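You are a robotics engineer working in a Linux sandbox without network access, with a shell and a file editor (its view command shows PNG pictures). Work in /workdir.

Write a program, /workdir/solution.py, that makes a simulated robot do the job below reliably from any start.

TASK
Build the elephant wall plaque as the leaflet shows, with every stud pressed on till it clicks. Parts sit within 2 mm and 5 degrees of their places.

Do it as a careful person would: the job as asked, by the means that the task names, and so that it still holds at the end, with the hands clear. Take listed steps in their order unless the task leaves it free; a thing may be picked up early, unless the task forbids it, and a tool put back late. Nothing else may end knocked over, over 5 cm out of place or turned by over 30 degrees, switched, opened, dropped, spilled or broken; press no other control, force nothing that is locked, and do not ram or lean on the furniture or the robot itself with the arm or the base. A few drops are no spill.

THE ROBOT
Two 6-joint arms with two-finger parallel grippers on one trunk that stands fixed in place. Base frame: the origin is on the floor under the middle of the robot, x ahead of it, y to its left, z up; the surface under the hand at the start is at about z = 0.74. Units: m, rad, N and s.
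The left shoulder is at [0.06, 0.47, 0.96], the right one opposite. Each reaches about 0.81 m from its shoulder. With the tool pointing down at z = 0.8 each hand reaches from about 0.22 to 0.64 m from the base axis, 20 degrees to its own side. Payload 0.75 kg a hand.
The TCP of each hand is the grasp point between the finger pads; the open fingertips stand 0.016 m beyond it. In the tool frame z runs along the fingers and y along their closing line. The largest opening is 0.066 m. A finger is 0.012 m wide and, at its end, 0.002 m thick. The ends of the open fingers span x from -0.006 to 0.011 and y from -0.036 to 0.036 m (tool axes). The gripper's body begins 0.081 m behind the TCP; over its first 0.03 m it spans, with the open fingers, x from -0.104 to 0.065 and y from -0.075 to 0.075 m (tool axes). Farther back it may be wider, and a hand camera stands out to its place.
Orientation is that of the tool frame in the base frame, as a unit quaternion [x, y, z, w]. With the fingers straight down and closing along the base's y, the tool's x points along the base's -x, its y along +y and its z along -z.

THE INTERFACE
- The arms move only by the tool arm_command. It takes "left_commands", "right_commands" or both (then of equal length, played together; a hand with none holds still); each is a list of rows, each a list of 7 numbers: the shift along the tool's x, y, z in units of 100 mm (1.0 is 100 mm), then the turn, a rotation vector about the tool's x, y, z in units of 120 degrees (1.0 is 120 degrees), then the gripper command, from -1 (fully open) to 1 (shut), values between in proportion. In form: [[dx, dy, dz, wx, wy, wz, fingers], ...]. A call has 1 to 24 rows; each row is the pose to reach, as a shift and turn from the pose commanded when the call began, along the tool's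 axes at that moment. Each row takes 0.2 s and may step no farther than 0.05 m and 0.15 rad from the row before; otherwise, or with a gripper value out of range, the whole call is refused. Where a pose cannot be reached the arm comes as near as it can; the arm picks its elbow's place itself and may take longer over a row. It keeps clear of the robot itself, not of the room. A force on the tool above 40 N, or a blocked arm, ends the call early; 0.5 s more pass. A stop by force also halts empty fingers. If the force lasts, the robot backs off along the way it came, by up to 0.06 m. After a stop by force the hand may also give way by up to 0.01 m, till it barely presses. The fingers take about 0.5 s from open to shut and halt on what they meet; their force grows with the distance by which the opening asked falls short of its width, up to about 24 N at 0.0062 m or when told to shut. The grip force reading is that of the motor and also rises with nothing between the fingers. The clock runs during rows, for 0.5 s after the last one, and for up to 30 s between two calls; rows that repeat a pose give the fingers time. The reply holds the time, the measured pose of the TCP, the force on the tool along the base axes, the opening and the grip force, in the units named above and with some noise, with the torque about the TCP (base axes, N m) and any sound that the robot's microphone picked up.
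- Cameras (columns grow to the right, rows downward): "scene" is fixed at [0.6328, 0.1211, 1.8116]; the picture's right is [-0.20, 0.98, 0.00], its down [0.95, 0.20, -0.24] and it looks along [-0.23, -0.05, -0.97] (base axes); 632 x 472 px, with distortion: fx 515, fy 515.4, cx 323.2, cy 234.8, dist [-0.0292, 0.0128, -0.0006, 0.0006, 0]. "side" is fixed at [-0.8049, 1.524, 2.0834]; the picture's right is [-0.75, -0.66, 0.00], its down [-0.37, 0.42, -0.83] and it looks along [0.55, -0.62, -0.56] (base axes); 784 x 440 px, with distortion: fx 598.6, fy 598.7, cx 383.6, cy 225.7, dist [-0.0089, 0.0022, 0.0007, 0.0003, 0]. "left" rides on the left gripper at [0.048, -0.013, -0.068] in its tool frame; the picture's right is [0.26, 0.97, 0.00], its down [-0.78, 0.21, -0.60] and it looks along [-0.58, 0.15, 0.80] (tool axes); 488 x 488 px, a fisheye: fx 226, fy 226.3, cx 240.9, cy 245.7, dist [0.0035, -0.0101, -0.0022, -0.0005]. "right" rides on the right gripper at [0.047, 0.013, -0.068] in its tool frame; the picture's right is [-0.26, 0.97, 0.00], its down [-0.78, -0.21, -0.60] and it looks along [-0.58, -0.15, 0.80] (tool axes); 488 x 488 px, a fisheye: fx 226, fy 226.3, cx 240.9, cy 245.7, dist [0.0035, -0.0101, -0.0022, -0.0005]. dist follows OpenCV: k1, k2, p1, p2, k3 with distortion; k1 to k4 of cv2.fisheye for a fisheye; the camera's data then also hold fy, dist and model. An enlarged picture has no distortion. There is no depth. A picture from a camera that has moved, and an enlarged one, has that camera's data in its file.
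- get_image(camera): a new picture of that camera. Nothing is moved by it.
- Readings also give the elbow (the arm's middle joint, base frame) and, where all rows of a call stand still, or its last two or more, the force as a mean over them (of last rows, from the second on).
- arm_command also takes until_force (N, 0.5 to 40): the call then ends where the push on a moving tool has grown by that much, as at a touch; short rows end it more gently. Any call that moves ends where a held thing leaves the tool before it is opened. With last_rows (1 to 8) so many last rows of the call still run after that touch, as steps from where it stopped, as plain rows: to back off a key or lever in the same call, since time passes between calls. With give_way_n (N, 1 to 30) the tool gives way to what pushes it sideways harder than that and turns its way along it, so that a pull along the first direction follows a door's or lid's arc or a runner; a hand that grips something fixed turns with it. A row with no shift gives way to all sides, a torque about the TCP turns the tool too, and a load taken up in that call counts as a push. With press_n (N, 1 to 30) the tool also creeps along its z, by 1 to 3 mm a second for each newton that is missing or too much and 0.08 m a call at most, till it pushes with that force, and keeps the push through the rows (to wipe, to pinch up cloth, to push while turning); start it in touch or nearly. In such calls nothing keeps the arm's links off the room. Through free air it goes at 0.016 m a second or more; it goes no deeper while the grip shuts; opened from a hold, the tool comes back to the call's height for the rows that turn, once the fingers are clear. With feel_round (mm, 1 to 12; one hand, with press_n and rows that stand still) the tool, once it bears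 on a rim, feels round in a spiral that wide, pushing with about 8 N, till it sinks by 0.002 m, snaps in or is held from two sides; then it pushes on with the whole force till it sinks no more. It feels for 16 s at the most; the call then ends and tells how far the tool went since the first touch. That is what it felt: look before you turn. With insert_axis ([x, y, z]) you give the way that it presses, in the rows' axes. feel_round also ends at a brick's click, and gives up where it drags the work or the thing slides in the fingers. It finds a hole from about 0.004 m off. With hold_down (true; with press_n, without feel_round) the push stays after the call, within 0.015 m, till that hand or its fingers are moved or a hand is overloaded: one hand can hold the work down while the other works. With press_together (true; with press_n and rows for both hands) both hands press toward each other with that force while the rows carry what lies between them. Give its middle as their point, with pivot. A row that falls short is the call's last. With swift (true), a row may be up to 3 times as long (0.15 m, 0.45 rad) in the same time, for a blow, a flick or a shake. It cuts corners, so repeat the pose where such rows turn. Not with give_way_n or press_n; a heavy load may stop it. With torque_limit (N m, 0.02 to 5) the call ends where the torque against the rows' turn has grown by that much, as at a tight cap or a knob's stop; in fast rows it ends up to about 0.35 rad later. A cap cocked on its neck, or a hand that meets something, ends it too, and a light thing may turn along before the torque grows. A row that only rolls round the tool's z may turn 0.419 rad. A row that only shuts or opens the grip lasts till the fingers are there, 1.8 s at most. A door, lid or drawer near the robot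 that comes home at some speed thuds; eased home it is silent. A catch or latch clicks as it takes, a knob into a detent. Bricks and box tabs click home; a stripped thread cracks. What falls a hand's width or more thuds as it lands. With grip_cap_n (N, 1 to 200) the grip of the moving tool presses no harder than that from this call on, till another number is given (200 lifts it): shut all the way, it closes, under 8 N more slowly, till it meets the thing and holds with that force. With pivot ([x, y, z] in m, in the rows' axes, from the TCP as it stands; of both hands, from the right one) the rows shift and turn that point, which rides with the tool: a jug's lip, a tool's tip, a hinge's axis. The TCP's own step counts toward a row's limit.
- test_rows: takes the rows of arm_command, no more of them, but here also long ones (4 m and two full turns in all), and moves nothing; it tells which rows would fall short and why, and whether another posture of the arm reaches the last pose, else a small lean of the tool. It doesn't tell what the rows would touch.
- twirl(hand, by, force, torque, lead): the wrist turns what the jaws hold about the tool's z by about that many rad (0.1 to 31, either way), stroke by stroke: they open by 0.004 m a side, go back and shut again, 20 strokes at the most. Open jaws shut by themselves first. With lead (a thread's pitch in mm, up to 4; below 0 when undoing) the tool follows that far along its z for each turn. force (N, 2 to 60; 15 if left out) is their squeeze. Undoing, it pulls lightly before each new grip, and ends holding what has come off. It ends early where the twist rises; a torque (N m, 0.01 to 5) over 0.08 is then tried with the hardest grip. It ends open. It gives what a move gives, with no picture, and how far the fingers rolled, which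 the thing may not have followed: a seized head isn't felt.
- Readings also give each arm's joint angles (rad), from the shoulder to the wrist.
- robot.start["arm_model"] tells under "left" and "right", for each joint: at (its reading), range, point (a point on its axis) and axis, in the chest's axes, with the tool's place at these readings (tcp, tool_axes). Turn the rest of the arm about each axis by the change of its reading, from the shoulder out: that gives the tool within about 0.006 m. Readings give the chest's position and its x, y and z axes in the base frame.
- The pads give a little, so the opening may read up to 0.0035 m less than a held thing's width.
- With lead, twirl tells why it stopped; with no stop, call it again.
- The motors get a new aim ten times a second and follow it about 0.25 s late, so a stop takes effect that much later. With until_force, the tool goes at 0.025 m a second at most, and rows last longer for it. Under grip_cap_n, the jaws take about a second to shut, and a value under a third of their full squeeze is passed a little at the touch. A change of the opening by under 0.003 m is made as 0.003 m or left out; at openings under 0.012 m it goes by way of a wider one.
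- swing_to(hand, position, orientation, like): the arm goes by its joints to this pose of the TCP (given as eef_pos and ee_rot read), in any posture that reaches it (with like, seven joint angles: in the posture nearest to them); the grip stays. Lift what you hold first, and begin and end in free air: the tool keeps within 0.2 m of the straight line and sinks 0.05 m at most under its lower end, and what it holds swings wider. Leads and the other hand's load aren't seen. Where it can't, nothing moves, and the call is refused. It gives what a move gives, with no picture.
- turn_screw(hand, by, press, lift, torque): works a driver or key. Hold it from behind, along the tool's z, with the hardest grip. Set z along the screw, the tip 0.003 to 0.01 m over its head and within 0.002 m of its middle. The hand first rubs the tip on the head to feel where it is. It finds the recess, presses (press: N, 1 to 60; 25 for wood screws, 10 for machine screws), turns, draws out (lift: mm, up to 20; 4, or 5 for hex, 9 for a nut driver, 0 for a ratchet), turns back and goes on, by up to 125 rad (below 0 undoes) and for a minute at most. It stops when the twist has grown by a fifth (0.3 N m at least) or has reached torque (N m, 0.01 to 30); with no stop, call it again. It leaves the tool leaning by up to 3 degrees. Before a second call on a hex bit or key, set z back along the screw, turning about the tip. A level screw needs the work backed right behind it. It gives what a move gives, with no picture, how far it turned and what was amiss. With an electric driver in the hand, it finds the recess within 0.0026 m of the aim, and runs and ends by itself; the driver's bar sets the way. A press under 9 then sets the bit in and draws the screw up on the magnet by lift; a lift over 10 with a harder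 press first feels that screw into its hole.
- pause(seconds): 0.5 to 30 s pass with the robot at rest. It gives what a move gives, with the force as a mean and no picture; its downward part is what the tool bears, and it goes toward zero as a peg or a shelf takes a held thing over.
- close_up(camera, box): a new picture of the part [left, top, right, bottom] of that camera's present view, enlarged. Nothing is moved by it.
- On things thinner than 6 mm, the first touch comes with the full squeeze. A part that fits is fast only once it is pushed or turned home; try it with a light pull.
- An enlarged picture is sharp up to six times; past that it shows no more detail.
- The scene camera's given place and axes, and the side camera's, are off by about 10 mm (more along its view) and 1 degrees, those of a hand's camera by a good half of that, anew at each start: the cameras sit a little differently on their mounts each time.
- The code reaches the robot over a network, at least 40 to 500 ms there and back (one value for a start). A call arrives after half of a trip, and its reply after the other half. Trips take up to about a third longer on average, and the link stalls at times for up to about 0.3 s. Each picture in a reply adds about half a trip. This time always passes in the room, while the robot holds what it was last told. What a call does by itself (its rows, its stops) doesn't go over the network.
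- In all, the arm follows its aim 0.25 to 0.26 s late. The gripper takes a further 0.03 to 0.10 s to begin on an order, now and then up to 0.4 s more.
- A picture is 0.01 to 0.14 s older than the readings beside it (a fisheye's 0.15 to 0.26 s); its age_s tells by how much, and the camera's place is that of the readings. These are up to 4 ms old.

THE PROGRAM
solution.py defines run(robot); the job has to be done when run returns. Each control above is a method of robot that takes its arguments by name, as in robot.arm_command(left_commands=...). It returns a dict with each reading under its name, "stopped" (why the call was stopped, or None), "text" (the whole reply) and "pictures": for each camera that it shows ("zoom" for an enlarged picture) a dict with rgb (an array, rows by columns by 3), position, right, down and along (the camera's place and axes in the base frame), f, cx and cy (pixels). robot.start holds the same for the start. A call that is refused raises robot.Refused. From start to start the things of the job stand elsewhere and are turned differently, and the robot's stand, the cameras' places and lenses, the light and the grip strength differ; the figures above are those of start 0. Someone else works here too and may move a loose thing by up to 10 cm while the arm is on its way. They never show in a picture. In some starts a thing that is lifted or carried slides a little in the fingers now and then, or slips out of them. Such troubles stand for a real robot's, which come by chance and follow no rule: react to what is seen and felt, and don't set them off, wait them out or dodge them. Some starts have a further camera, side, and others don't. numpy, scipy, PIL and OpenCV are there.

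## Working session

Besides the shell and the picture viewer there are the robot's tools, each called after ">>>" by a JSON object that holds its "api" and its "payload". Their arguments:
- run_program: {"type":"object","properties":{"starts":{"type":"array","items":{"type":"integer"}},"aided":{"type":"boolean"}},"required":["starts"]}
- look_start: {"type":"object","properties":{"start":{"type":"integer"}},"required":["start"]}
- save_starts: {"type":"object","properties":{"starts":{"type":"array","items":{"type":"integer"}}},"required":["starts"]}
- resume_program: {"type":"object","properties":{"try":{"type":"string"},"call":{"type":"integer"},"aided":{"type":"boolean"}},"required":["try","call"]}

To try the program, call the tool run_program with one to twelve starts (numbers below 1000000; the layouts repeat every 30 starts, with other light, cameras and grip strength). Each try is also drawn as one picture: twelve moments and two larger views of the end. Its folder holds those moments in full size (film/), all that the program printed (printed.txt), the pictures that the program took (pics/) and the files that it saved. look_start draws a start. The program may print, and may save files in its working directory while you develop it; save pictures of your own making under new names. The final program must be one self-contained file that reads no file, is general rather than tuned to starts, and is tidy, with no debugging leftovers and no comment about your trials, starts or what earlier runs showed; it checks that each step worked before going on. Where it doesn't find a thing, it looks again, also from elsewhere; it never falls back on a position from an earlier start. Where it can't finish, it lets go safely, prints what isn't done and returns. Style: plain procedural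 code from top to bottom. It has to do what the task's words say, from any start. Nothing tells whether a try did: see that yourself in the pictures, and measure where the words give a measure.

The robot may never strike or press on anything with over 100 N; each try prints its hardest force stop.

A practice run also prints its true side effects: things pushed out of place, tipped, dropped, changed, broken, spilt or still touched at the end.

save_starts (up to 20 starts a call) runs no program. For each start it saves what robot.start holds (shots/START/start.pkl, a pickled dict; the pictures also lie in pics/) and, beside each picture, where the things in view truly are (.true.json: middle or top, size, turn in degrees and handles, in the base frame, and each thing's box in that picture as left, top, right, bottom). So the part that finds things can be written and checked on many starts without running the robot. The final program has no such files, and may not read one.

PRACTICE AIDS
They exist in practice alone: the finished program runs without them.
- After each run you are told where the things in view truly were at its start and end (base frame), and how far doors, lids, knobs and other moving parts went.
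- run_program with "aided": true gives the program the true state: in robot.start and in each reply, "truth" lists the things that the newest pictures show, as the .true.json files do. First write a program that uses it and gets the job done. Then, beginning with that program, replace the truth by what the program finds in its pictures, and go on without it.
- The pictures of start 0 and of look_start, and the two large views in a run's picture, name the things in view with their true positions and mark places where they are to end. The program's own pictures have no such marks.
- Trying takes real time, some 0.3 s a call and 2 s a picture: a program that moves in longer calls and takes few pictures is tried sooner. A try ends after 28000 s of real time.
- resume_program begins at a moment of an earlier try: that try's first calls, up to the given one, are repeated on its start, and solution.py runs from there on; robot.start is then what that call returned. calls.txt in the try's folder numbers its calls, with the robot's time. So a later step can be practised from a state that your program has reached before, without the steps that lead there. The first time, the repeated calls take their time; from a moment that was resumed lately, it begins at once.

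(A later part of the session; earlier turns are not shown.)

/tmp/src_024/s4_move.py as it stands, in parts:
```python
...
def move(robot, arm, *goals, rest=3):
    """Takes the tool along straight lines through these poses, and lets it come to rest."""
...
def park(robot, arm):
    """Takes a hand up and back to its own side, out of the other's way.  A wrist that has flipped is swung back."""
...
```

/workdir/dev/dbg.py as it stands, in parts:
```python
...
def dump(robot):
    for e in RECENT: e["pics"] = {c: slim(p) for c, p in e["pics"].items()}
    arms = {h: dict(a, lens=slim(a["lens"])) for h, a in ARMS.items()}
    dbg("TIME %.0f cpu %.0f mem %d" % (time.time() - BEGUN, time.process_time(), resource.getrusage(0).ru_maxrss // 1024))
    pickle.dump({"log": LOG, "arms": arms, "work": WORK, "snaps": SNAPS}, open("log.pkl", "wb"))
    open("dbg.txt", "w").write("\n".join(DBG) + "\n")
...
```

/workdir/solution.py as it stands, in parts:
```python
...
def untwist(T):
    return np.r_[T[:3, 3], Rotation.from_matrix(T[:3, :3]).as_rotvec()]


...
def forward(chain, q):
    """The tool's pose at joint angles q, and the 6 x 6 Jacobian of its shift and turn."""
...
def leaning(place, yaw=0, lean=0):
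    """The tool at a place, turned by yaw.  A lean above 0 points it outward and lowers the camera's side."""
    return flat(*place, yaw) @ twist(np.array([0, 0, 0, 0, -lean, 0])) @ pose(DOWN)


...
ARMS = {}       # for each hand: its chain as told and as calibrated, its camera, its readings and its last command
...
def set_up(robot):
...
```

```bash
cd /workdir && cat src/s6_plan.py src/s9_run.py; cat dev/dbg.py dev/mk.sh dev/mkr.sh dev/full.py dev/rest.py
```

```text
# ---------------------------------------------------------------- choosing a hand and a grip

LEANS = np.radians([-25, -17, -9, 0, 9, 17, 24, 30])


def pinches(model):
    """Pairs of opposite sides to close on: the middle, the closing line's angle, the width and how unsure the hold is."""
    if "radius" in model:
        return [(np.zeros(2), angle, 2 * model["radius"], 0) for angle in np.radians(np.arange(0, 360, 15))]
    (edge, outward), found = walk(model["edge"], 1.0), {}
    outward = np.roll(outward, 1, 0) + outward + np.roll(outward, -1, 0)
    outward /= norm(outward, axis=1)[:, None]
    spans = edge[None] - edge[:, None]
    widths = norm(spans, axis=-1) + 1e-9
    square = np.minimum((spans * outward[None]).sum(-1), -(spans * outward[:, None]).sum(-1)) / widths
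    for i, j in np.argwhere((square > 0.975) & (widths > 12) & (widths < 60)):
        middle, angle, half = (edge[i] + edge[j]) / 2, np.arctan2(*spans[i, j][::-1]), widths[i, j] / 2
        along, across = carry(inv(flat(*middle, 0, angle)), lifted(edge))[:, :2].T
        if np.abs(along[(np.abs(across) < 8) & (np.abs(along) < half + 10)]).max() < half + 1:
            touching = [((np.abs(along - side) < 0.7) & (np.abs(across) < 5)).sum() for side in (half, -half)]
            unsure = sum(3 / min(count, 8) for count in touching) - 0.75 + 60 * (1 - square[i, j])
            key = (round(angle / 0.3), *np.round(middle / 8))
            if key not in found or unsure < found[key][3]:
                found[key] = (middle, angle, 2 * half, unsure)
    return list(found.values())


def grasps(kind):
    """The tool's poses in a thing's frame, with their widths and costs.

    The fingertips stay above its foot, and near its holes, where a rubbing pin can't tip it."""
    model = KIT[kind]
    if "grasps" not in model:
        found = []
        for middle, angle, width, unsure in pinches(model):
            lever = (middle - model["holes"].mean(0)) @ [np.sin(angle), -np.cos(angle)]
            for lean in LEANS:
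                T = leaning((0, 0, 0), angle - np.pi / 2, lean)
                tip = np.r_[middle + 2.5 * T[:2, 2], 2.3 + 6.5 * abs(np.sin(lean)) - model["thick"]]
                cost = (lean / (0.27 if lean > 0 else 0.5)) ** 2 + (lever / 14) ** 2 + unsure + max(0, width - 54) / 4
                found.append((pose(T[:3, :3], tip - T[:3, :3] @ TIP), width, cost))
        model["grasps"] = [np.array(column) for column in zip(*found)]
    return model["grasps"]


def obstacles(but):
    """Points on the upper edges of all that stands on the table, except one thing."""
    pins = [lifted(circle((x, y), 3, 6), z) for x, y, height in PINS.values() for z in np.arange(height, 0, -7)]
    plaque = carry(WORK["plaque"], np.vstack(pins + [lifted(walk(KIT["plaque"]["line"], 5)[0])]))
    return np.vstack([plaque] + [outline_of(thing)[::2] for thing in WORK["loose"] + fitted() if thing is not but])


def elbow_room(poses, widths, points):
    """For each pose of the tool, how far a finger could move outward before the hand touched one of the points."""
    points, back = points[norm(points - poses[:, :3, 3].mean(0), axis=1) < 190], inv(poses).astype(np.float32)
    x, y, z = np.moveaxis(back[:, :3, :3] @ points.T.astype(np.float32) + back[:, :3, 3:], 1, 0)
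    up, half = float(TIP[2]) - z, widths[:, None].astype(np.float32) / 2
    beside = (up > -0.8) & (x > -8.5 - 0.15 * up) & (x < 11 + 0.32 * up) & (np.abs(y) > half - 1)
    room = np.where(beside, np.abs(y) - half - 1.5 - 0.4 * up, 30)
    struck = ((z < -74) & (x > -110) & (x < 70) & (np.abs(y) < 80)) | ((z < -52) & (x > 15) & (x < 80) & (np.abs(y) < 50))
    return np.where(struck, -1, room).min(1, initial=30)


def reach_costs(arm, poses, weight, margin=1):
    """How hard each pose is for an arm: far out, near a joint's limit, or with the hand's bulk past the work."""
    out = poses[:, :3, :3] @ WRIST + poses[:, :3, 3] - arm["true"]["points"][1]
    length = np.maximum(norm(out, axis=1), norm(out + [0, 0, 55 * margin], axis=1))
    forearm, _, bend = wrist_bends(arm["true"], poses)
    x, y, _ = np.einsum("nji,nj->in", poses[:, :3, :3], forearm)
    roll = np.abs(np.arctan2(y, -x))
    bulk = np.einsum("nij,mj->nmi", poses[:, :3, :3], lifted(box(-104, -45, 65, 45), -81)) + poses[:, None, :3, 3]
    far = np.maximum(carry(WORK["plaque"], lifted(KIT["plaque"]["line"]))[:, 0].max() - 25, poses[:, 0, 3] + 10)
    past = (bulk[..., 0] - 0.3 * (bulk[..., 2] - WORK["plaque"][2, 3])).max(1) - far
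    cost = weight * (np.maximum(length - 490, 0) / 46) ** 2 + (np.maximum(past, 0) / 15) ** 2 + np.maximum(roll - 2.5, 0) * 3
    within_reach = (length < STRETCH + 5 * (1 - margin)) & (roll < 2.98 - 0.18 * margin) & (bend > BEND + 0.1 * margin)
    return np.where(within_reach, cost, np.inf)


def grasp_costs(arm, kind, T, points, weight):
    """The cost of each grasp of a thing that lies at T."""
    poses, widths, _ = grasps(kind)
    costs = reach_costs(arm, T @ poses, weight)
    near = np.isfinite(costs)
    if near.any():
        room = elbow_room(T @ poses[near], widths[near], points)
        costs[near] += np.where(room > 2.5, (np.maximum(10 - room, 0) / 3) ** 2, np.inf)
    return costs


def resting_places(kind, points):
    """Poses on the plaque, or on its first layer of parts, where a thing can be laid down for another grip."""
    model, places = KIT[kind], []
    heights = np.full((400, 400), -9, np.float32)
    for shape, place in [(KIT["plaque"]["line"], flat())] + [(KIT[other]["edge"], at) for other, at in WORK["fitted"]]:
        cv2.fillPoly(heights, [np.round(carry(place, lifted(shape))[:, :2]).astype(np.int32) + 200], place[2, 3])
    for x, y, z in sorted(carry(inv(WORK["plaque"]), points).tolist(), key=lambda point: point[2]):
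        if z > heights[tuple(np.clip([round(y) + 200, round(x) + 200], 0, 399))] + 2:
            cv2.circle(heights, (round(x) + 200, round(y) + 200), 1, z, -1)
    middle = model["edge"].mean(0)
    ground = lifted(np.vstack([(model["edge"][::2] - middle) * share + middle for share in (1, 0.7, 0.35)]))
    for level in (0, THICK):
        free = cv2.distanceTransform((heights < level + 1).astype(np.uint8), cv2.DIST_L2, 3)
        firm = cv2.erode((heights > level - 1).astype(np.uint8), np.ones((5, 5)))
        for x in np.linspace(-132, 132, 19):
            for y in np.linspace(-88, 88, 13):
                for yaw in np.radians(np.arange(0, 360, 30) if "marks" in model else [0]):
                    place = flat(x, y, level + model["thick"], yaw)
                    spots = tuple(np.clip(carry(place, ground)[:, 1::-1].T + 200, 0, 399).astype(int))
                    borne = firm[spots] > 0
                    if (borne.mean() > (0.5 if "marks" in model else 0.97) and free[spots].min() > 7
                            and norm(ground[borne, :2].mean(0) - middle) < 4):
                        places.append(place)
    return places


def turns_of(kind, place):
    """The poses that are as good as this one: a stud may be turned any way."""
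    return [place @ flat(yaw=yaw) for yaw in np.radians([0] if "marks" in KIT[kind] else np.arange(0, 360, 15))]


def cheapest_end(arm, kind, place, points, weight):
    """For each grasp, the least cost of holding a thing at a place on the plaque."""
    costs = grasp_costs(arm, kind, WORK["plaque"] @ place, points, weight)
    if "radius" in KIT[kind]:
        costs = np.tile(costs.reshape(-1, len(LEANS)).min(0), len(costs) // len(LEANS))
    return costs


def plan(thing, place):
    """The best first leg of a thing's way: cost, arm, grasp, and the place on the plaque where that leg ends."""
    kind, points = thing["kind"], obstacles(thing)
    own = grasps(kind)[2]
    take = {hand: own + grasp_costs(arm, kind, thing["T"], points, 0.3) + SHUNNED.get((kind, hand), 0)
            for hand, arm in ARMS.items()}
    give = {hand: cheapest_end(arm, kind, place, points, 1) for hand, arm in ARMS.items()}
    options = [(take[hand] + give[hand], hand, place) for hand in ARMS]
    if min(costs.min() for costs, _, _ in options) > 5:
        rests = resting_places(kind, points)
        rests.sort(key=lambda rest: max(norm((WORK["plaque"] @ rest)[:3, 3] - arm["true"]["points"][1]) for arm in ARMS.values()))
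        for rest in rests[:60] + rests[60::len(rests) // 40 + 1]:
            there = {hand: cheapest_end(arm, kind, rest, points, 0.3) for hand, arm in ARMS.items()}
            second = min((own + there[hand] + give[hand]).min() for hand in ARMS)
            options += [(take[hand] + there[hand] + second + 3, hand, rest) for hand in ARMS]
    costs, hand, end = min(options, key=lambda option: option[0].min())
    return costs.min(), ARMS[hand], costs.argmin(), end


# ---------------------------------------------------------------- the job

def get_ready(robot):
    """Finds the plaque, learns the arms' errors on it and finds the things in the trays."""
    WORK["plaque"] = find_plaque(robot)
    for arm in ARMS.values():
        calibrate(robot, arm)
        survey(robot, arm, (200, 340, 480))
    if WORK["plaque"][0, 3] > 455:
        draw_nearer(robot)


def build(robot):
    """Works through the leaflet.  Stops at a step that fails in all its tries."""
    for kind, layers, pins in STEPS[len(WORK["fitted"]):]:
        snapshot()  #D
        troubled = False
        for _ in range(14):
            try:
                if troubled:
                    clear_up(robot)
                    troubled = False
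                if advance(robot, kind, place_of(kind, layers, pins), pins):
                    break
            except (RuntimeError, robot.Refused) as trouble:
                print(f"Trying again: {trouble}.")
                dbg("TROUBLE", trouble)  #D
                troubled = True
        else:
            return


def run(robot):
    set_up(robot)
    try:
        get_ready(robot)
        build(robot)
    except (RuntimeError, robot.Refused) as trouble:
        print(f"Giving up: {trouble}.")
    try:
        clear_up(robot)
        for arm in ARMS.values():
            park(robot, arm)
    except (RuntimeError, robot.Refused) as trouble:
        print(f"The hands couldn't be drawn back: {trouble}.")
    missing = [kind for kind, _, _ in STEPS[len(WORK["fitted"]):]]
    print("Not fitted: " + ", ".join(missing) + "." if missing else "The plaque is built.")


# ---- debugging aids (stripped from the final build)
import pickle, time, resource
np.set_printoptions(precision=2, suppress=True, linewidth=200)
TRACE, LOG, DBG, SNAPS, RECENT, BEGUN = [], [], [], {}, [], time.time()
LIMIT = 6000
def dbg(*a):
    DBG.append("[%d] " % len(LOG) + " ".join(str(x) for x in a))
def slim(p):
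    return {k: v for k, v in p.items() if isinstance(k, str) and k != "rgb"}
class Spy:
    def __init__(s, robot): s.robot = robot; s.start = robot.start; s.Refused = robot.Refused
    def __getattr__(s, name):
        def f(**k):
            if time.time() - BEGUN > LIMIT: raise KeyboardInterrupt("time limit")
            r = getattr(s.robot, name)(**k)
            LOG.append({"name": name, "args": k, "reply": {a: b for a, b in r.items() if a not in ("pictures", "text")}, "pics": dict(r.get("pictures") or {}),
                        "plaque": WORK["plaque"], "q": {h: (a["q"], a.get("aim")) for h, a in ARMS.items()}})
            if LOG[-1]["pics"]: RECENT.append(LOG[-1])
            while len(RECENT) > 4:
                e = RECENT.pop(0); e["pics"] = {c: slim(p) for c, p in e["pics"].items()}
            if len(LOG) % 50 == 0:
                dbg("TIME %.0f cpu %.0f mem %d" % (time.time() - BEGUN, time.process_time(), resource.getrusage(0).ru_maxrss // 1024))
                open("dbg.txt", "w").write("\n".join(DBG) + "\n")
            return r
        return f
def dump(robot):
    for e in RECENT: e["pics"] = {c: slim(p) for c, p in e["pics"].items()}
    arms = {h: dict(a, lens=slim(a["lens"])) for h, a in ARMS.items()}
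    dbg("TIME %.0f cpu %.0f mem %d" % (time.time() - BEGUN, time.process_time(), resource.getrusage(0).ru_maxrss // 1024))
    pickle.dump({"log": LOG, "arms": arms, "work": WORK, "snaps": SNAPS}, open("log.pkl", "wb"))
    open("dbg.txt", "w").write("\n".join(DBG) + "\n")
def deg(T):
    v = untwist(T); v[3:] = np.degrees(v[3:]); return v.round(1)
def snapshot():
    SNAPS[len(LOG)] = pickle.dumps(({h: dict(a, lens=slim(a["lens"])) for h, a in ARMS.items()}, WORK))
def restore(text):
    import base64
    arms, work = pickle.loads(base64.b64decode(text)); ARMS.update(arms); WORK.update(work)
    for m in KIT.values():
        if "marks" in m: prepare(m)
#!/bin/sh
# mk.sh exp.py : experiment on top of src (without s9)
cd /workdir; cat src/s[0-9]*.py dev/dbg.py dev/$1 > solution.py; python -m py_compile solution.py
#!/bin/sh
# mkr.sh exp.py run call : experiment resumed from a snapshot
cd /workdir; cat src/s[0-9]*.py dev/dbg.py > solution.py
python - <<F >> solution.py
import pickle,base64
print("SNAP = %r" % base64.b64encode(pickle.load(open("runs/$2/log.pkl","rb"))["snaps"][$3]).decode())
F
cat dev/$1 >> solution.py; python -m py_compile solution.py
job = run
def run(robot):
    robot = Spy(robot)
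    try:
        job(robot)
    except BaseException as e:
        import traceback; print(traceback.format_exc()[-400:])
    finally:
        dump(robot)
def run(robot):
    robot = Spy(robot)
    try:
        restore(SNAP)
        del STEPS[20:]
        build(robot)
    except BaseException as e:
        import traceback; print(traceback.format_exc()[-600:])
    finally:
        dump(robot)
```

```bash
cd /workdir && cat src/s7_work.py
```

```text
# ---------------------------------------------------------------- finding things again

def look_at(robot, point, arms, shun=None):
    """Brings one of these arms' cameras over a point, turned away from the pose shun.  Returns that arm."""
    poses, costs = [], []
    for yaw in np.radians(np.arange(0, 360, 30)):
        for lean in (-0.35, 0, 0.35):
            for slant in (0.25, 0.55):
                turn, ray = leaning((0, 0, 0), yaw, lean)[:3, :3], np.array([-np.sin(slant), 0, np.cos(slant)])
                poses.append(pose(turn, point - turn @ ([48, 0, -68] + 220 * ray)))
                costs.append(20 * (1 + (turn @ ray)[2]) + 2 * slant + (0 if shun is None else 4 * turn[:, 1] @ shun[:3, 1]))
    poses = np.array(poses)
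    costs = np.array([costs + reach_costs(arm, poses, 0.3) for arm in arms])
    which, best = np.unravel_index(costs.argmin(), costs.shape)
    take_turn(robot, arms[which])
    travel(robot, arms[which], drawn_in(arms[which]["true"], poses[best]))
    return arms[which]


def forget(*things):
    WORK["loose"] = [other for other in WORK["loose"] if not any(other is thing for thing in things)]


def look_round(robot, point):
    """Looks anew at the things round a point, and from a second side if any are missing."""
    forget(*[thing for thing in WORK["loose"] if norm(thing["T"][:2, 3] - point[:2]) < 60])
    point, shun = np.r_[point[:2], WORK["plaque"][2, 3]], None
    for _ in range(2):
        if any(lacking(kind) for kind in KIT):
            arm = look_at(robot, point, list(ARMS.values()), shun)
            grip(robot, arm, 66)
            search(robot, arm, [kind for kind in KIT if lacking(kind)], point, 190)
            shun = tool(arm)
    dbg("look round", point, " ".join("%s%.2f" % (t["kind"][:3], t["merit"]) for t in WORK["loose"]))  #D


def refind_plaque(robot, arm):
    """Measures the plaque from high above, wherever it has got to."""
    shun = None
    for _ in range(3):
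        look_at(robot, WORK["plaque"][:3, 3], [arm], shun)
        picture, shun = shoot(robot, arm), tool(arm)
        found = seek_plaque(picture, WORK["plaque"][2, 3])
        if found is not None:
            yaw = yaw_of(inv(WORK["plaque"]) @ found)
            WORK["plaque"] = WORK["plaque"] @ flat(*(inv(WORK["plaque"]) @ found)[:2, 3], 0, np.arctan(np.tan(yaw)))
        if watch_plaque(picture):
            return
    raise RuntimeError("the plaque isn't to be seen")


def choose(robot, kind):
    """The loose thing of this kind to take next.  If none is known, the table is searched."""
    for x, strips in ((420, (200, 340, 480)), (560, (120, 270, 420)), (300, (0, 170, 340)), (480, (0, 270, 560))):
        for arm in ARMS.values():
            if not any(thing["kind"] == kind for thing in WORK["loose"]):
                grip(robot, arm, 66)
                survey(robot, arm, strips, x)
    things = [thing for thing in WORK["loose"] if thing["kind"] == kind]
    if not things:
        raise RuntimeError(f"no {kind} is to be seen")
    return max(things, key=lambda thing: thing["merit"] + on_plaque(thing))


def on_plaque(thing):
    return (np.abs(carry(inv(WORK["plaque"]), thing["T"][:3, 3])[:2]) < KIT["plaque"]["line"].max(0)).all()


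# ---------------------------------------------------------------- handling

LYING = (6, 6, 2, 0.01, 0.01, 0.15)         # how far a thing may be from where it was seen before
HELD = (4, 4, 2, 0.08, 0.08, 0.12)          # how far it may have shifted in the fingers
PLACED = (1.5, 1.5, 6, 0.06, 0.06, 0.04)    # how far it may be from its seat on the pins


def room_for(T, width, thing):
    """How much wider than a thing the fingers may open with the tool at T."""
    return 2 * np.clip(elbow_room(T[None], np.array([width]), obstacles(thing))[0] - 1.5, 2, 9)


def mind_rim(picture, thing, index):
    """Makes the grasps dearer where a tray's rim is in the fingers' way.  Returns the room that one of them has."""
    poses, widths, _ = grasps(thing["kind"])
    room = elbow_room(thing["T"] @ poses, widths, rim_near(picture, thing))
    if room[index] < 4 and not SHUNNED:
        SHUNNED.update({(thing["kind"], hand): np.maximum(7 - room, 0) ** 2 / 4 for hand in ARMS})
        raise RuntimeError(f"a tray's rim is in the way beside the {thing['kind']}")
    return room[index]


def pick_up(robot, arm, thing, index):
    """Takes a loose thing by one of its grasps and lifts it."""
    kind, (poses, widths, _) = thing["kind"], grasps(thing["kind"])
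    grasp, width = poses[index], widths[index]
    take_turn(robot, arm)
    arm["opening"] = min(66, width + room_for(thing["T"] @ grasp, width, thing))
    travel(robot, arm, raised(thing["T"] @ grasp, 38))
    for height in (16, 0):
        picture = shoot(robot, arm)
        seen = measure(robot, arm, picture, kind, thing["T"], LYING)
        if seen is None:
            forget(thing)
            WORK["doubt"] = thing["T"][:3, 3]
            raise RuntimeError(f"the {kind} isn't where it was")
        thing["T"] = seen
        if height:
            if not on_plaque(thing):
                arm["opening"] = min(arm["opening"], width + 2 * max(4, mind_rim(picture, thing, index) - 1.5))
            move(robot, arm, raised(seen @ grasp, height))
    alike = norm(poses[:, :2, 3] - grasp[:2, 3], axis=1) / 8 + 3 * (1 - np.abs(poses[:, :2, 1] @ grasp[:2, 1])) < 1
    SHUNNED[kind, arm["hand"]] = SHUNNED.get((kind, arm["hand"]), 0) + 2 * alike
    WORK["doubt"] = thing["T"][:3, 3]
    left = sink(robot, arm, thing["T"] @ grasp, TIP, [9], 1.5)
    if left > 3:
        raise RuntimeError(f"the fingers don't get down beside the {kind}")
    grip(robot, arm, 0)
    dbg("picked", kind, "left %.1f" % left, "width %.1f/%.1f" % (arm["width"], width))  #D
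    if not -4.5 < arm["width"] - width < 3:
        grip(robot, arm, width + 10)
        raise RuntimeError(f"the fingers have missed the {kind}")
    arm["load"], arm["thing"] = inv(tool(arm)) @ thing["T"], thing
    WORK["doubt"] = None
    move(robot, arm, raised(tool(arm), 30))
    watch_load(robot, arm, shoot(robot, arm))


def watch_load(robot, arm, picture):
    """Measures how the held thing sits in the fingers."""
    kind = arm["thing"]["kind"]
    seen = measure(robot, arm, picture, kind, tool(arm) @ arm["load"], HELD) if arm["width"] > 6 else None
    if seen is None:
        raise RuntimeError(f"the {kind} has slipped")
    arm["load"] = inv(tool(arm)) @ seen


def easiest(arm, places):
    """Of several places on the plaque for the held thing, the easiest one for the hand."""
    poses = WORK["plaque"] @ np.array(places) @ inv(arm["load"])
    costs = reach_costs(arm, poses, 1)
    near = np.argsort(costs)[:60]
    room = np.array([elbow_room(poses[[k]], np.array([arm["width"]]), obstacles(arm["thing"]))[0] for k in near])
    roll = np.array([posture(arm["true"], poses[k])[5] for k in near])
    costs = costs[near] + (np.maximum(10 - room, 0) / 3) ** 2 + 0.1 * roll ** 2
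    return places[near[costs.argmin()]], costs.min()


def line_up(robot, arm, place, spread):
    """Looks at the plaque and at the held thing.  Returns the tool's pose that puts the thing at its place."""
    picture = shoot(robot, arm)
    if not watch_plaque(picture, spread) and spread > 2:
        here = tool(arm)
        refind_plaque(robot, arm)
        travel(robot, arm, here)
        picture = shoot(robot, arm)
    watch_load(robot, arm, picture)
    return WORK["plaque"] @ place @ inv(arm["load"])


def let_go(robot, arm, height=32):
    """Opens the fingers a little and lifts them clear."""
    thing = arm["thing"]
    ease(robot, arm)
    thing["T"] = tool(arm) @ arm["load"]
    grip(robot, arm, arm["width"] + 1 + min(9, room_for(tool(arm), arm["width"] + 1, thing)))
    arm["load"] = arm["thing"] = None
    move(robot, arm, raised(tool(arm), height))


def lay_down(robot, arm, places):
    """Lays the held thing on the plaque, to be taken up anew."""
    thing, place = arm["thing"], easiest(arm, places)[0]
    goal = WORK["plaque"] @ place @ inv(arm["load"])
    travel(robot, arm, raised(goal, 45))
    picture = shoot(robot, arm)
    watch_plaque(picture, 2)
    seen = measure(robot, arm, picture, thing["kind"], tool(arm) @ arm["load"], HELD)
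    if seen is not None:
        arm["load"] = inv(tool(arm)) @ seen
    goal = WORK["plaque"] @ place @ inv(arm["load"])
    move(robot, arm, raised(goal, 14))
    sink(robot, arm, goal, arm["load"][:3, 3], [1], 2.5)
    let_go(robot, arm)
    thing["T"] = WORK["plaque"] @ flat(*(inv(WORK["plaque"]) @ thing["T"])[:2, 3], place[2, 3], yaw_of(inv(WORK["plaque"]) @ thing["T"]))


def hole_heights(kind, T, place):
    """How far each hole of a thing at T is above its seat, and how far off its pin."""
    holes = lifted(KIT[kind]["holes"], -KIT[kind]["thick"])
    misses = carry(inv(WORK["plaque"]) @ T, holes) - carry(place, holes)
    return misses[:, 2], norm(misses[:, :2], axis=1)


def put_on(robot, arm, place, pins):
    """Lowers the held thing over its pins, as far as it slides."""
    kind = arm["thing"]["kind"]
    model, foot = KIT[kind], place[2, 3] - KIT[kind]["thick"]
    enough, seat = (1.5, 0) if "marks" in model else (2, 1.2)
    gates = np.array([PINS[pin][2] - foot for pin in pins])
    lead = lifted(np.average(model["holes"], 0, gates ** 4), -model["thick"])
    travel(robot, arm, raised(WORK["plaque"] @ place @ inv(arm["load"]), max(gates.max() + 14, 55 - foot)))
    goal, height = line_up(robot, arm, place, 4), gates.max() + 7
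    for offset in ((0, 0), (0, 0), (0, 0), (0.7, 0), (-0.4, 0.6), (-0.4, -0.6)):
        if not np.isfinite(reach_costs(arm, goal[None], 1, 0)[0]):
            raise RuntimeError(f"the {kind} sits too badly in the fingers")
        for _ in range(3):
            rising = tool(arm)[2, 3] < goal[2, 3] + height + 4
            move(robot, arm, *[raised(goal, height + 6)] * int(rising), raised(goal, height))
            goal = line_up(robot, arm, place, 1)
            turn = gap(tool(arm), goal)[3:]
            dbg("lined up", deg(inv(WORK["plaque"] @ place) @ tool(arm) @ arm["load"]))  #D
            if norm(turn[:2]) < 0.025 + 0.02 * ("radius" in model) and abs(turn[2]) * np.ptp(model["holes"], axis=0).max() < 0.8:
                break
        descent = flat(*offset, seat) @ goal, carry(arm["load"], lead), list(gates - seat), 0.6, 8
        left = sink(robot, arm, *descent)
        if np.abs(left + seat - gates + 0.9).min() < 1.3:
            wriggle(robot, arm, descent[1])
            left = sink(robot, arm, *descent)
        if left < enough:
            return
        ease(robot, arm)
        goal = line_up(robot, arm, place, 1.5)
        heights = hole_heights(kind, tool(arm) @ arm["load"], place)[0]
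        dbg("STUCK", heights, deg(inv(WORK["plaque"] @ place) @ tool(arm) @ arm["load"]))  #D
        if heights.max() < enough + 1 or (heights < gates - 3).all():
            return
        height = min(heights.max(), gates.max()) + 6
    raise RuntimeError(f"the {kind} doesn't go on its pins")


def push_on(robot, arm, thing, near, force, depth):
    """Pushes a thing down with a corner of the shut fingertips, as near to a point of its top as there is room."""
    model, spots = KIT[thing["kind"]], np.zeros((1, 2))
    if "marks" in model:
        spots = np.mgrid[-90:90:4, -40:40:4].reshape(2, -1).T
        spots = spots[[cv2.pointPolygonTest(model["edge"].astype(np.float32), spot.tolist(), True) > 4.5 for spot in spots]]
    spots = carry(thing["T"], lifted(spots[np.argsort(norm(spots - near, axis=1))[:30]]))
    poses, corners, costs = [], [], []
    for yaw in np.radians(np.arange(0, 360, 20)):
        for lean in LEANS[LEANS != 0]:
            turn, corner = leaning((0, 0, 0), yaw, lean)[:3, :3], TIP + [6.5 if lean > 0 else -4, 0, 0]
            poses += [pose(turn, spot - turn @ corner) for spot in spots]
            corners += [corner] * len(spots)
            costs += list(0.2 * np.arange(len(spots)) + (lean / 0.3) ** 2 - turn[:, 1] @ tool(arm)[:3, 1])
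    poses = np.array(poses)
    costs = costs + reach_costs(arm, poses, 0.6) + 3 * np.maximum(3 - elbow_room(poses, np.zeros(len(poses)), obstacles(thing)), 0)
    goal, corner = poses[costs.argmin()], corners[costs.argmin()]
    dbg("push on %.1f lean %.0f" % (costs.min(), np.degrees(np.arcsin(goal[2, 0]))))  #D
    arm["opening"] = 0
    move(robot, arm, raised(goal, 36), raised(goal, 10))
    sink(robot, arm, raised(goal, -1.5), corner, [2.5], 1, 4.5)
    press(robot, arm, corner, force, depth)
    move(robot, arm, raised(tool(arm), 35), rest=0)
    grip(robot, arm, 50)


def make_sure(robot, arm, thing, place, pins, clicks):
    """Looks whether a thing is on its pins, and pushes a part down to its seat and a stud till it clicks."""
    kind = thing["kind"]
    is_stud = "radius" in KIT[kind]
    gates = np.array([PINS[pin][2] for pin in pins]) - place[2, 3] + KIT[kind]["thick"]
    for attempt in range(5):
        if is_stud and WORK["clicks"] > clicks:
            return
        picture = shoot(robot, arm)
        watch_plaque(picture, 2)
        seen = measure(robot, arm, picture, kind, WORK["plaque"] @ place, PLACED)
        seen = measure(robot, arm, picture, kind, thing["T"], PLACED) if seen is None else seen
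        if seen is None:
            break
        thing["T"] = seen
        heights, misses = hole_heights(kind, seen, place)
        dbg("CHECK", kind, heights, misses)  #D
        if misses.max() > 2 + 0.1 * heights.max() or (heights > gates - 1).any():
            break
        if (attempt > 0 and heights.max() < 0.65) if is_stud else heights.max() < 1.3:
            return
        near = np.average(KIT[kind]["holes"], 0, np.maximum(heights, 0.1) ** 2)
        push_on(robot, arm, thing, near, 29 if is_stud else 14, heights.max() + 5)
    if is_stud and WORK["clicks"] > clicks:
        return
    WORK["doubt"] = thing["T"][:3, 3]
    raise RuntimeError(f"the {kind} doesn't sit at its place")


def advance(robot, kind, place, pins):
    """Takes a thing one leg of its way.  Says whether it now sits at its place."""
    thing = choose(robot, kind)
    cost, arm, index, end = plan(thing, place)
    dbg("PLAN", kind, arm["hand"], "%.1f" % cost, np.degrees(LEANS[index % len(LEANS)]), "final" if end is place else deg(end), "at", grasps(kind)[0][index][:2, 3].round(), "%.0f" % np.degrees(yaw_of(grasps(kind)[0][index])))  #D
    if not np.isfinite(cost):
        WORK["doubt"] = thing["T"][:3, 3]
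        raise RuntimeError(f"no hand can bring the {kind} to its place")
    pick_up(robot, arm, thing, index)
    SHUNNED.clear()
    if end is not place:
        lay_down(robot, arm, turns_of(kind, end))
        return False
    place, clicks = easiest(arm, turns_of(kind, place))[0], WORK["clicks"]
    put_on(robot, arm, place, pins)
    let_go(robot, arm)
    make_sure(robot, arm, thing, place, pins, clicks)
    forget(thing)
    WORK["fitted"].append((kind, place))
    return True


def clear_up(robot):
    """After a trouble: empties the hands, lifts them, and looks again where things may have changed."""
    for arm in ARMS.values():
        ease(robot, arm)
        if flipped(arm):
            park(robot, arm)
        if arm["thing"] is not None and arm["width"] > 6:
            lay_down(robot, arm, resting_places(arm["thing"]["kind"], obstacles(arm["thing"])))
        elif arm["thing"] is not None:
            WORK["doubt"] = (tool(arm) @ arm["load"])[:3, 3]
            forget(arm["thing"])
            arm["load"] = arm["thing"] = None
        low = WORK["plaque"][2, 3] + 62 - carry(tool(arm), TIP)[2]
        if low > 5:
            move(robot, arm, raised(tool(arm), low))
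    point, WORK["doubt"] = WORK["doubt"], None
    if point is not None:
        look_round(robot, point)


def draw_nearer(robot):
    """Slides the plaque a little toward the robot, by one of its middle pins."""
    pin, (poses, widths, own) = flat(*PINS["front back"]), grasps("pin")
    costs = np.array([own + reach_costs(arm, WORK["plaque"] @ pin @ poses, 1) for arm in ARMS.values()])
    which, index = np.unravel_index(costs.argmin(), costs.shape)
    arm, grasp = list(ARMS.values())[which], pin @ poses[index]
    take_turn(robot, arm)
    arm["opening"] = 24
    travel(robot, arm, raised(WORK["plaque"] @ grasp, 45))
    if not watch_plaque(shoot(robot, arm)):
        refind_plaque(robot, arm)
        travel(robot, arm, raised(WORK["plaque"] @ grasp, 45))
    move(robot, arm, raised(WORK["plaque"] @ grasp, 22))
    if sink(robot, arm, WORK["plaque"] @ grasp, TIP, [15], 1.5) < 4:
        grip(robot, arm, 0)
        start = tool(arm)
        for _ in range(24):
            miss = gap(tool(arm), flat(x=-38) @ start)[:3]
            TRACE.append(str(miss.round()))  #D
            if miss[0] > -2 or nudge(robot, arm, np.clip(0.7 * miss, -4, 4))["stopped"]:
                break
        dbg("drag", " ".join(TRACE)); TRACE.clear()  #D
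        ease(robot, arm)
        WORK["plaque"] = flat(*gap(start, tool(arm))[:2]) @ WORK["plaque"]
        grip(robot, arm, 24)
    move(robot, arm, raised(tool(arm), 45))
    refind_plaque(robot, arm)
```

```bash
cd /workdir; ls runs | tail -30; df -h /workdir | tail -1; cat dev/q5.py; cd dev; python q5.py $(ls -d ../runs/024_start{4,6,8} | xargs -n1 basename) 2>&1 | cut -c1-330 | head -40
```

```text
016_start1
016_start2
016_start3
016_start4
016_start5
017_start0
017_start1
018_start0
018_start1
019_start1
020_start0
020_start13
020_start2
020_start4
021_start0
021_start13
021_start2
022_start0
023_start1
023_start13
023_start3
023_start5
024_start16
024_start17
024_start18
024_start4
024_start5
024_start6
024_start7
024_start8
/dev/vda        252G  5.1G   77G   7% /
import sys,pickle,numpy as np
for run in sys.argv[1:]:
    L=pickle.load(open(f'/workdir/runs/{run}/log.pkl','rb'))['log']; last=-9; n=0
    for i,e in enumerate(L):
        for k,v in e['reply'].items():
            if 'out of reach' in k:
                if i-last>3: print(run,i+1,k[:5],np.round(np.array(e['reply'][k.split()[0]+'_eef_pos'])*1000),str(v)[:130])
                last=i
024_start4 317 right [ 318. -157.  791.] row 1 (row 1: the arm would meet the robot's body; short by 0.007 m and 0.0 rad)
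024_start4 360 right [ 274. -157. 1287.] row 5 (row 5: joint 5 at its end (1 is at the shoulder); short by 0.036 m and 0.0 rad)
024_start6 738 right [296. 135. 794.] row 1 (row 1: the arm would meet the robot's body; short by 0.006 m and 0.017 rad)
024_start6 761 right [292. 138. 814.] row 1 (row 1: the arm would meet the robot's body; short by 0.006 m and 0.0 rad)
024_start6 804 right [304. 169. 793.] row 1 (row 1: joint 2 at its end (1 is at the shoulder); short by 0.034 m and 0.035 rad)
024_start6 1248 left  [251. -18. 758.] row 1 (row 1: the arm would meet the robot's body; short by 0.004 m and 0.0 rad)
024_start6 1388 right [250.  27. 768.] row 1 (row 1: the arm would meet the robot's body; short by 0.004 m and 0.0 rad)
024_start8 417 right [ 284. -144.  772.] row 1 (row 1: the arm would meet the robot's body; short by 0.003 m and 0.0 rad)
024_start8 447 right [ 291. -142.  772.] row 1 (row 1: the arm would meet the robot's body; short by 0.006 m and 0.0 rad)
024_start8 465 right [ 277. -144.  773.] row 2 (row 2: the arm would meet the robot's body; short by 0.003 m and 0.0 rad)
```

```bash
cd /workdir && cat dev/util.py dev/show.py dev/w.sh dev/q1.py dev/d2.py dev/ed.py; ls dev
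```

```text
import json,pickle,sys,os,time,glob
import numpy as np
for f in sorted(glob.glob('/workdir/src/s[0-9]*.py'))+['/workdir/dev/dbg.py']: exec(compile(open(f).read(),f,'exec'))
np.set_printoptions(precision=2, suppress=True, linewidth=200)
def deg6(T):
    v=untwist(T); v[3:]=np.degrees(v[3:]); return v
def overlay(p,items,scale=1):
    im=cv2.resize(p['rgb'][:,:,::-1],None,fx=scale,fy=scale,interpolation=cv2.INTER_CUBIC)
    for model,fit in items:
        T=inv(p['pose'])@fit['T']
        if 'sites' in model and not fit.get('outline'): S=model['sites']
        else:
            eye,rims,n=inv(T)[:3,3],model['rims'],model['outward']; S=rims[(((rims-eye)*eye[2]/(eye[2]-rims[...,2:]))*n).sum(-1).argmax(0),np.arange(len(n))]
        uv=(project(p,carry(T,S))+.5)*scale-.5; g=np.zeros(len(uv),bool); g[[i for i in fit.get('good',[]) if i<len(g)]]=True
        for q,ok in zip(uv,g): cv2.circle(im,tuple(np.round(q*16).astype(int)),12,(0,255,0) if ok else (255,0,0),-1,cv2.LINE_AA,4)
    return im
def grid(ims,n=3,size=None):
    if size: ims=[cv2.resize(i,(size,size),interpolation=cv2.INTER_AREA) for i in ims]
    ims=list(ims)+[np.zeros_like(ims[0])]*(-len(ims)%n); cv2.imwrite('/tmp/a.png',np.vstack([np.hstack(ims[i:i+n]) for i in range(0,len(ims),n)]))
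def last(k=1): return sorted(glob.glob('/workdir/runs/*'))[-k]
def truth(s):
    th={}
    for f in glob.glob(f'/workdir/shots/{s}/pics/*.true.json'):
        for t in json.load(open(f))['things']: th[(t['name'],tuple(t['centre']))]=t
    return list(th.values())
def loadlog(d):
    d='/workdir/runs/'+os.path.basename(d)
    D=pickle.load(open(d+'/log.pkl','rb')); ARMS.update(D['arms']); WORK.update(D['work']); SNAPS.update(D.get('snaps',{}))
    if 'sites' not in KIT['plaque']: [prepare(m) for m in KIT.values() if 'marks' in m]
    files=sorted((f for f in glob.glob(d+'/pics/*.png') if not os.path.basename(f).startswith('000_')),key=lambda f:int(os.path.basename(f).split('_')[0]))
    for f,e in zip(files,[e for e in D['log'] if e['pics']]): e['file']=f
    return D['log']
def pic(e):
    c,p=list(e['pics'].items())[0]; p=dict(p)
    p['rgb']=cv2.imdecode(p['png'],1) if 'png' in p else cv2.imread(e['file'])[:,:,::-1].copy()
    return p
def plot(series,title='',w=260,h=220):
    im=np.full((h,w,3),255,np.uint8); P=np.vstack([np.c_[x,y] for x,y,c in series]); lo,hi=P.min(0),P.max(0); sp=np.maximum(hi-lo,1e-9)
    f=lambda p:np.round((p-lo)/sp*[w-20,-(h-40)]+[10,h-20]).astype(int)
    z=f(np.zeros(2)); cv2.line(im,(0,z[1]),(w,z[1]),(200,200,200)); cv2.line(im,(z[0],0),(z[0],h),(200,200,200))
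    for x,y,c in series:
        for p in f(np.c_[x,y]): cv2.circle(im,tuple(map(int,p)),1,c,-1)
    cv2.putText(im,'%s y %.3g..%.3g'%(title,lo[1],hi[1]),(2,12),0,.4,(0,0,0)); cv2.putText(im,'x %.3g..%.3g'%(lo[0],hi[0]),(2,h-5),0,.4,(0,0,0)); cv2.rectangle(im,(0,0),(w-1,h-1),(0,0,0))
    return im
from util import *
# show.py run calls [n]: pictures of these calls (a-b,c,...) with fits
S=int(os.environ.get("S",400)); ims=[]
args=sys.argv[1:]; n=int(args.pop()) if len(args)%2 else 3
for run,calls in zip(args[::2],args[1::2]):
    L=loadlog(run); want=[i for c in calls.split(',') for i in range(int(c.split('-')[0]),int(c.split('-')[-1])+1)]
    for i in want:
        e=L[i-1] if i<=len(L) else None
        if e and e['pics']:
            p=pic(e); items=[]
            if 'fit' in p and not os.environ.get('RAW'): items=[(KIT[p['fit'][0]],p['fit'][1])]
            im=overlay(p,items); im=cv2.resize(im,(S,S),interpolation=cv2.INTER_AREA); cv2.putText(im,str(i),(5,20),0,.7,(0,255,255),2); ims.append(im)
grid(ims,n)
#!/bin/sh
# w.sh run from to [m]: log window
if [ -n "$4" ]; then P="TIME\|plaque [0-9]"; else P="TIME\|plaque [0-9]\|measure"; fi
grep -v "$P" /workdir/runs/$1/dbg.txt | awk -F'[][]' "\$2>=$2 && \$2<=$3" | cut -c1-${W:-210}
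import sys,pickle,numpy as np
np.set_printoptions(precision=2, suppress=True, linewidth=220)
run=sys.argv[1]; L=pickle.load(open(f'/workdir/runs/{run}/log.pkl','rb'))['log']
for k in range(int(sys.argv[2]),int(sys.argv[3])+1):
    e=L[k-1]
    if e['name']!='arm_command': continue
    h='left' if 'left_commands' in e['args'] else 'right'
    r=e['reply']; rows=e['args'][h+'_commands']
    nxt=L[k]['q'][h][1] if k<len(L) else None
    print(k,h[0],len(rows),np.array(r[h+'_eef_pos'])*1000,np.array(r[h+'_joint angles'])[[0,1,3,4,5,6]],'aim',nxt,'F',np.array(r[h+'_ft_force']).round(0),'w%.0f'%(1000*r[h+'_gripper_width']),r['stopped'] or '', r.get('heard') or '')
from util import *
SHOW=0
for k in KIT if SHOW else []:
    if k!='plaque': t=time.time(); P=pinches(KIT[k]); print(k,len(P),[(m.round().tolist(),round(np.degrees(a)),round(w)) for m,a,w in P if 0<=a<3.1 and 'marks' in KIT[k]])
SH=float(sys.argv[1])
for s in (map(int,sys.argv[2].split(',')) if len(sys.argv)>2 else range(20)):
    st=pickle.load(open(f'../shots/{s}/start.pkl','rb')); ARMS.clear()
    for h in ('left','right'): c=read_chain(st,h); ARMS[h]={'hand':h,'true':c,'told':c}
    tr=truth(s); pl=[t for t in tr if 'plaque' in t['name']][0]; WORK['plaque']=flat(*(np.array(pl['centre'][:2])*1000),753,np.radians(pl['yaw'])); WORK['fitted']=[]; x0=WORK['plaque'][0,3]; WORK['plaque'][0,3]-=np.clip(x0-400,0,SH)
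    WORK['loose']=[{'kind':[k for k in KIT if t['name'].endswith(k)][0],'T':flat(*(np.array(t['centre'])*1000+[0,0,5]),np.radians(t['yaw']))} for t in tr if t is not pl]
    out=[]; t0=time.time()
    for kind,layers,pins in STEPS:
        place=place_of(kind,layers,pins); c=[t for t in WORK['loose'] if t['kind']==kind]
        fake=not c and 'stud' in kind
        if fake: m=[t for t in tr if 'stud' in t['name']][-1]; c=[{'kind':kind,'T':flat(*(np.array(m['centre'])*1000+[-30,-25,5]))}]
        if not c: out.append('?'); WORK['fitted'].append((kind,place)); continue
        th=c[0]; txt=''
        for leg in range(4):
            cost,arm,g,end=plan(th,place)
            if not np.isfinite(cost): txt+='XXX'; break
            txt+='%s%d'%(arm['hand'][0].upper(),round(np.degrees(LEANS[g%len(LEANS)])))
            if end is place: txt+=':%.0f'%cost; break
            th['T']=WORK['plaque']@end
        WORK['loose']=[t for t in WORK['loose'] if t is not th]; WORK['fitted'].append((kind,place)); out.append(txt)
    print(s,WORK['plaque'][:2,3].round(),'%.0fs'%(time.time()-t0),' '.join(out),flush=True)
def sub(f,a,b):
    f='/workdir/src/'+f; s=open(f).read(); assert s.count(a)==1,(f,a[:60],s.count(a)); open(f,'w').write(s.replace(a,b))
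def fun(f,name,new):
    import re
    f='/workdir/src/'+f; s=open(f).read(); m=re.search(r'^def %s\(.*?(?=^\S|\Z)'%name,s.replace('def %s('%name,'def %s('%name),re.S|re.M)
    i=s.index('def %s('%name); m=re.search(r'\n+(?=\S)|\n*\Z',s[i+4:]); j=i+4+m.start()
    open(f,'w').write(s[:i]+new.strip('\n')+s[j:] if new.strip() else s[:i]+s[j:].lstrip('\n'))
TZ.pkl
T_scene0.pkl
ba.pkl
c1.py
c2.py
c3.py
c4.py
cam.py
d1.py
d2.py
d3.py
dbg.py
e1.py
e2.py
e3.py
e4.py
e5.py
e6.py
e7.py
e8.py
e9.py
e_.py
ed.py
explib.py
f1.py
f2.py
f3.py
full.py
g1.py
k1.py
k10.py
k11.py
k2.py
k3.pkl
k3.py
k4.py
k5.pkl
k5.py
k6.py
k7.py
k8.py
k9.py
l1.py
l10.py
l2.py
l3.py
l4.py
l5.py
l6.py
l7.py
l8.py
l9.py
m1.py
m2.py
m3.py
m4.py
mk.sh
mkr.sh
mont.py
p1.py
pins.pkl
q1.py
q2.py
q3.py
q4.py
q5.py
r1.py
r2.py
rest.py
s1.py
s2.py
s3.py
s4.py
s5.py
show.py
studs.pkl
t1.py
t2.py
t3.py
t4.py
t5.py
t6.py
t7.py
t8.py
util.py
v1.py
w.sh
x1.py
x2.py
x3.py
xlib.py
```

```bash
cd /workdir && cat > dev/b1.py <<'E'
def rows_to(arm, poses):
    base = inv(forward(arm["told"], arm["aim"])[0])
    return [np.round(np.r_[v[:3] / 100, v[3:] / np.radians(120), -1], 5).tolist() for v in (untwist(base @ T) for T in poses)]
def run(robot):
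    set_up(robot)
    for arm in ARMS.values(): arm["aim"] = arm["q"]
    arm = ARMS["right"]
    for P in ([leaning((320 - 10 * k, -157, 790), 0, 0.47) for k in range(-3, 6)], [leaning((330 - 20 * k, -20, 770), 0, 0.) for k in range(12)]):
        t = time.time()
        r = robot.test_rows(right_commands=rows_to(arm, P))
        print(time.time() - t, {k: v for k, v in r.items() if k not in ("pictures", "truth")})
E
sh dev/mk.sh b1.py; cp solution.py /tmp/probe.py
```

```text
(no output)
```

>>> {"api": "run_program", "payload": {"starts": [4], "aided": true}}

```text
start 4: the program ran to its end; ended at 1 s after 2 calls; force stops 0; side effects: none; picture: runs/025_start4/film.png
truly, at the start (base frame, m): elephant plaque middle [0.473, 0.103, 0.765], turned -85.0 degrees; elephant body middle [0.327, 0.444, 0.75], turned -92.0 degrees; elephant trunk middle [0.429, 0.504, 0.75], turned -92.0 degrees; red howdah middle [0.537, -0.149, 0.75], turned -94.0 degrees; elephant head middle [0.426, 0.38, 0.75], turned -92.0 degrees; saddle cloth middle [0.676, 0.385, 0.745], turned -98.0 degrees; elephant ear middle [0.534, 0.401, 0.75], turned -12.0 degrees; elephant leg middle [0.343, -0.117, 0.75], turned -94.0 degrees; elephant leg middle [0.339, -0.172, 0.75], turned -94.0 degrees; elephant leg middle [0.335, -0.228, 0.75], turned -94.0 degrees; elephant leg middle [0.33, -0.284, 0.75], turned -94.0 degrees; mirror stud middle [0.465, -0.1, 0.75], turned 165.0 degrees; mirror stud middle [0.459, -0.146, 0.75], turned -71.0 degrees; mirror stud middle [0.478, -0.224, 0.75], turned 147.0 degrees; mirror stud middle [0.456, -0.259, 0.75], turned -94.0 degrees; mirror stud middle [0.453, -0.301, 0.75], turned -94.0 degrees
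truly, at the end (base frame, m): elephant plaque middle [0.473, 0.103, 0.765], turned -85.0 degrees; elephant body middle [0.327, 0.444, 0.75], turned -92.0 degrees; elephant trunk middle [0.429, 0.504, 0.75], turned -92.0 degrees; red howdah middle [0.537, -0.149, 0.75], turned -94.0 degrees; elephant head middle [0.426, 0.38, 0.75], turned -92.0 degrees; saddle cloth middle [0.676, 0.385, 0.745], turned -98.0 degrees; elephant ear middle [0.534, 0.401, 0.75], turned -12.0 degrees; elephant leg middle [0.343, -0.117, 0.75], turned -94.0 degrees; elephant leg middle [0.339, -0.172, 0.75], turned -94.0 degrees; elephant leg middle [0.335, -0.228, 0.75], turned -94.0 degrees; elephant leg middle [0.33, -0.284, 0.75], turned -94.0 degrees; mirror stud middle [0.465, -0.1, 0.75], turned 165.0 degrees; mirror stud middle [0.459, -0.146, 0.75], turned -71.0 degrees; mirror stud middle [0.478, -0.224, 0.75], turned 147.0 degrees; mirror stud middle [0.456, -0.259, 0.75], turned -94.0 degrees; mirror stud middle [0.453, -0.301, 0.75], turned -94.0 degrees
0.204697847366333 {'stopped': None, 'text': 'every row is in reach', 'every row is in reach': ''}
0.11650609970092773 {'stopped': None, 'text': "right hand would fall short: row 8, 9, 10, 11, 12 (row 8: the arm would meet the robot's body; short by 0.012 m and 0.0 rad; no clear posture reaches the last pose from here)", 'right hand would fall short': "row 8, 9, 10, 11, 12 (row 8: the arm would meet the robot's body; short by 0.012 m and 0.0 rad; no clear posture reaches the last pose from here)"}
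```

View /workdir/start0/pics/000_side.png

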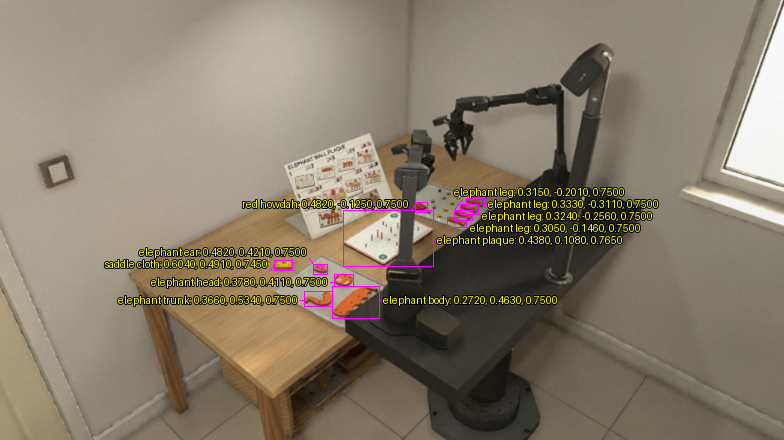

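```bash
cd /workdir && cat > dev/b1.py <<'E'
def rows_to(arm, poses):
    base = inv(forward(arm["told"], arm["aim"])[0])
    return [np.round(np.r_[v[:3] / 100, v[3:] / np.radians(120), -1], 5).tolist() for v in (untwist(base @ T) for T in poses)]
def run(robot):
    set_up(robot)
    park(robot, ARMS["left"])
    arm = ARMS["right"]
    move(robot, arm, leaning((380, -100, 900)))
    out = []
    rng = np.random.default_rng(0)
    for n in range(700):
        yaw, lean = rng.uniform(-2.2, 2.6), rng.choice([0, rng.uniform(-0.45, 0.55)])
        y, z = rng.uniform(-520, 60), rng.choice([rng.uniform(755, 800), rng.uniform(755, 900)])
        P = [leaning((400, y, z + 60), yaw / 2, 0)] + [leaning((390 - 10 * k, y, z), yaw, lean) for k in range(23)]
        try:
            r = robot.test_rows(right_commands=rows_to(arm, P))
            out.append((yaw, lean, y, z, r["text"]))
        except robot.Refused as e:
            out.append((yaw, lean, y, z, "REFUSED " + str(e)))
    pickle.dump((out, ARMS["right"]["told"], {k: v for k, v in robot.start.items() if k not in ("pictures",)}), open("probe.pkl", "wb"))
E
sh dev/mk.sh b1.py
```

```text
(no output)
```

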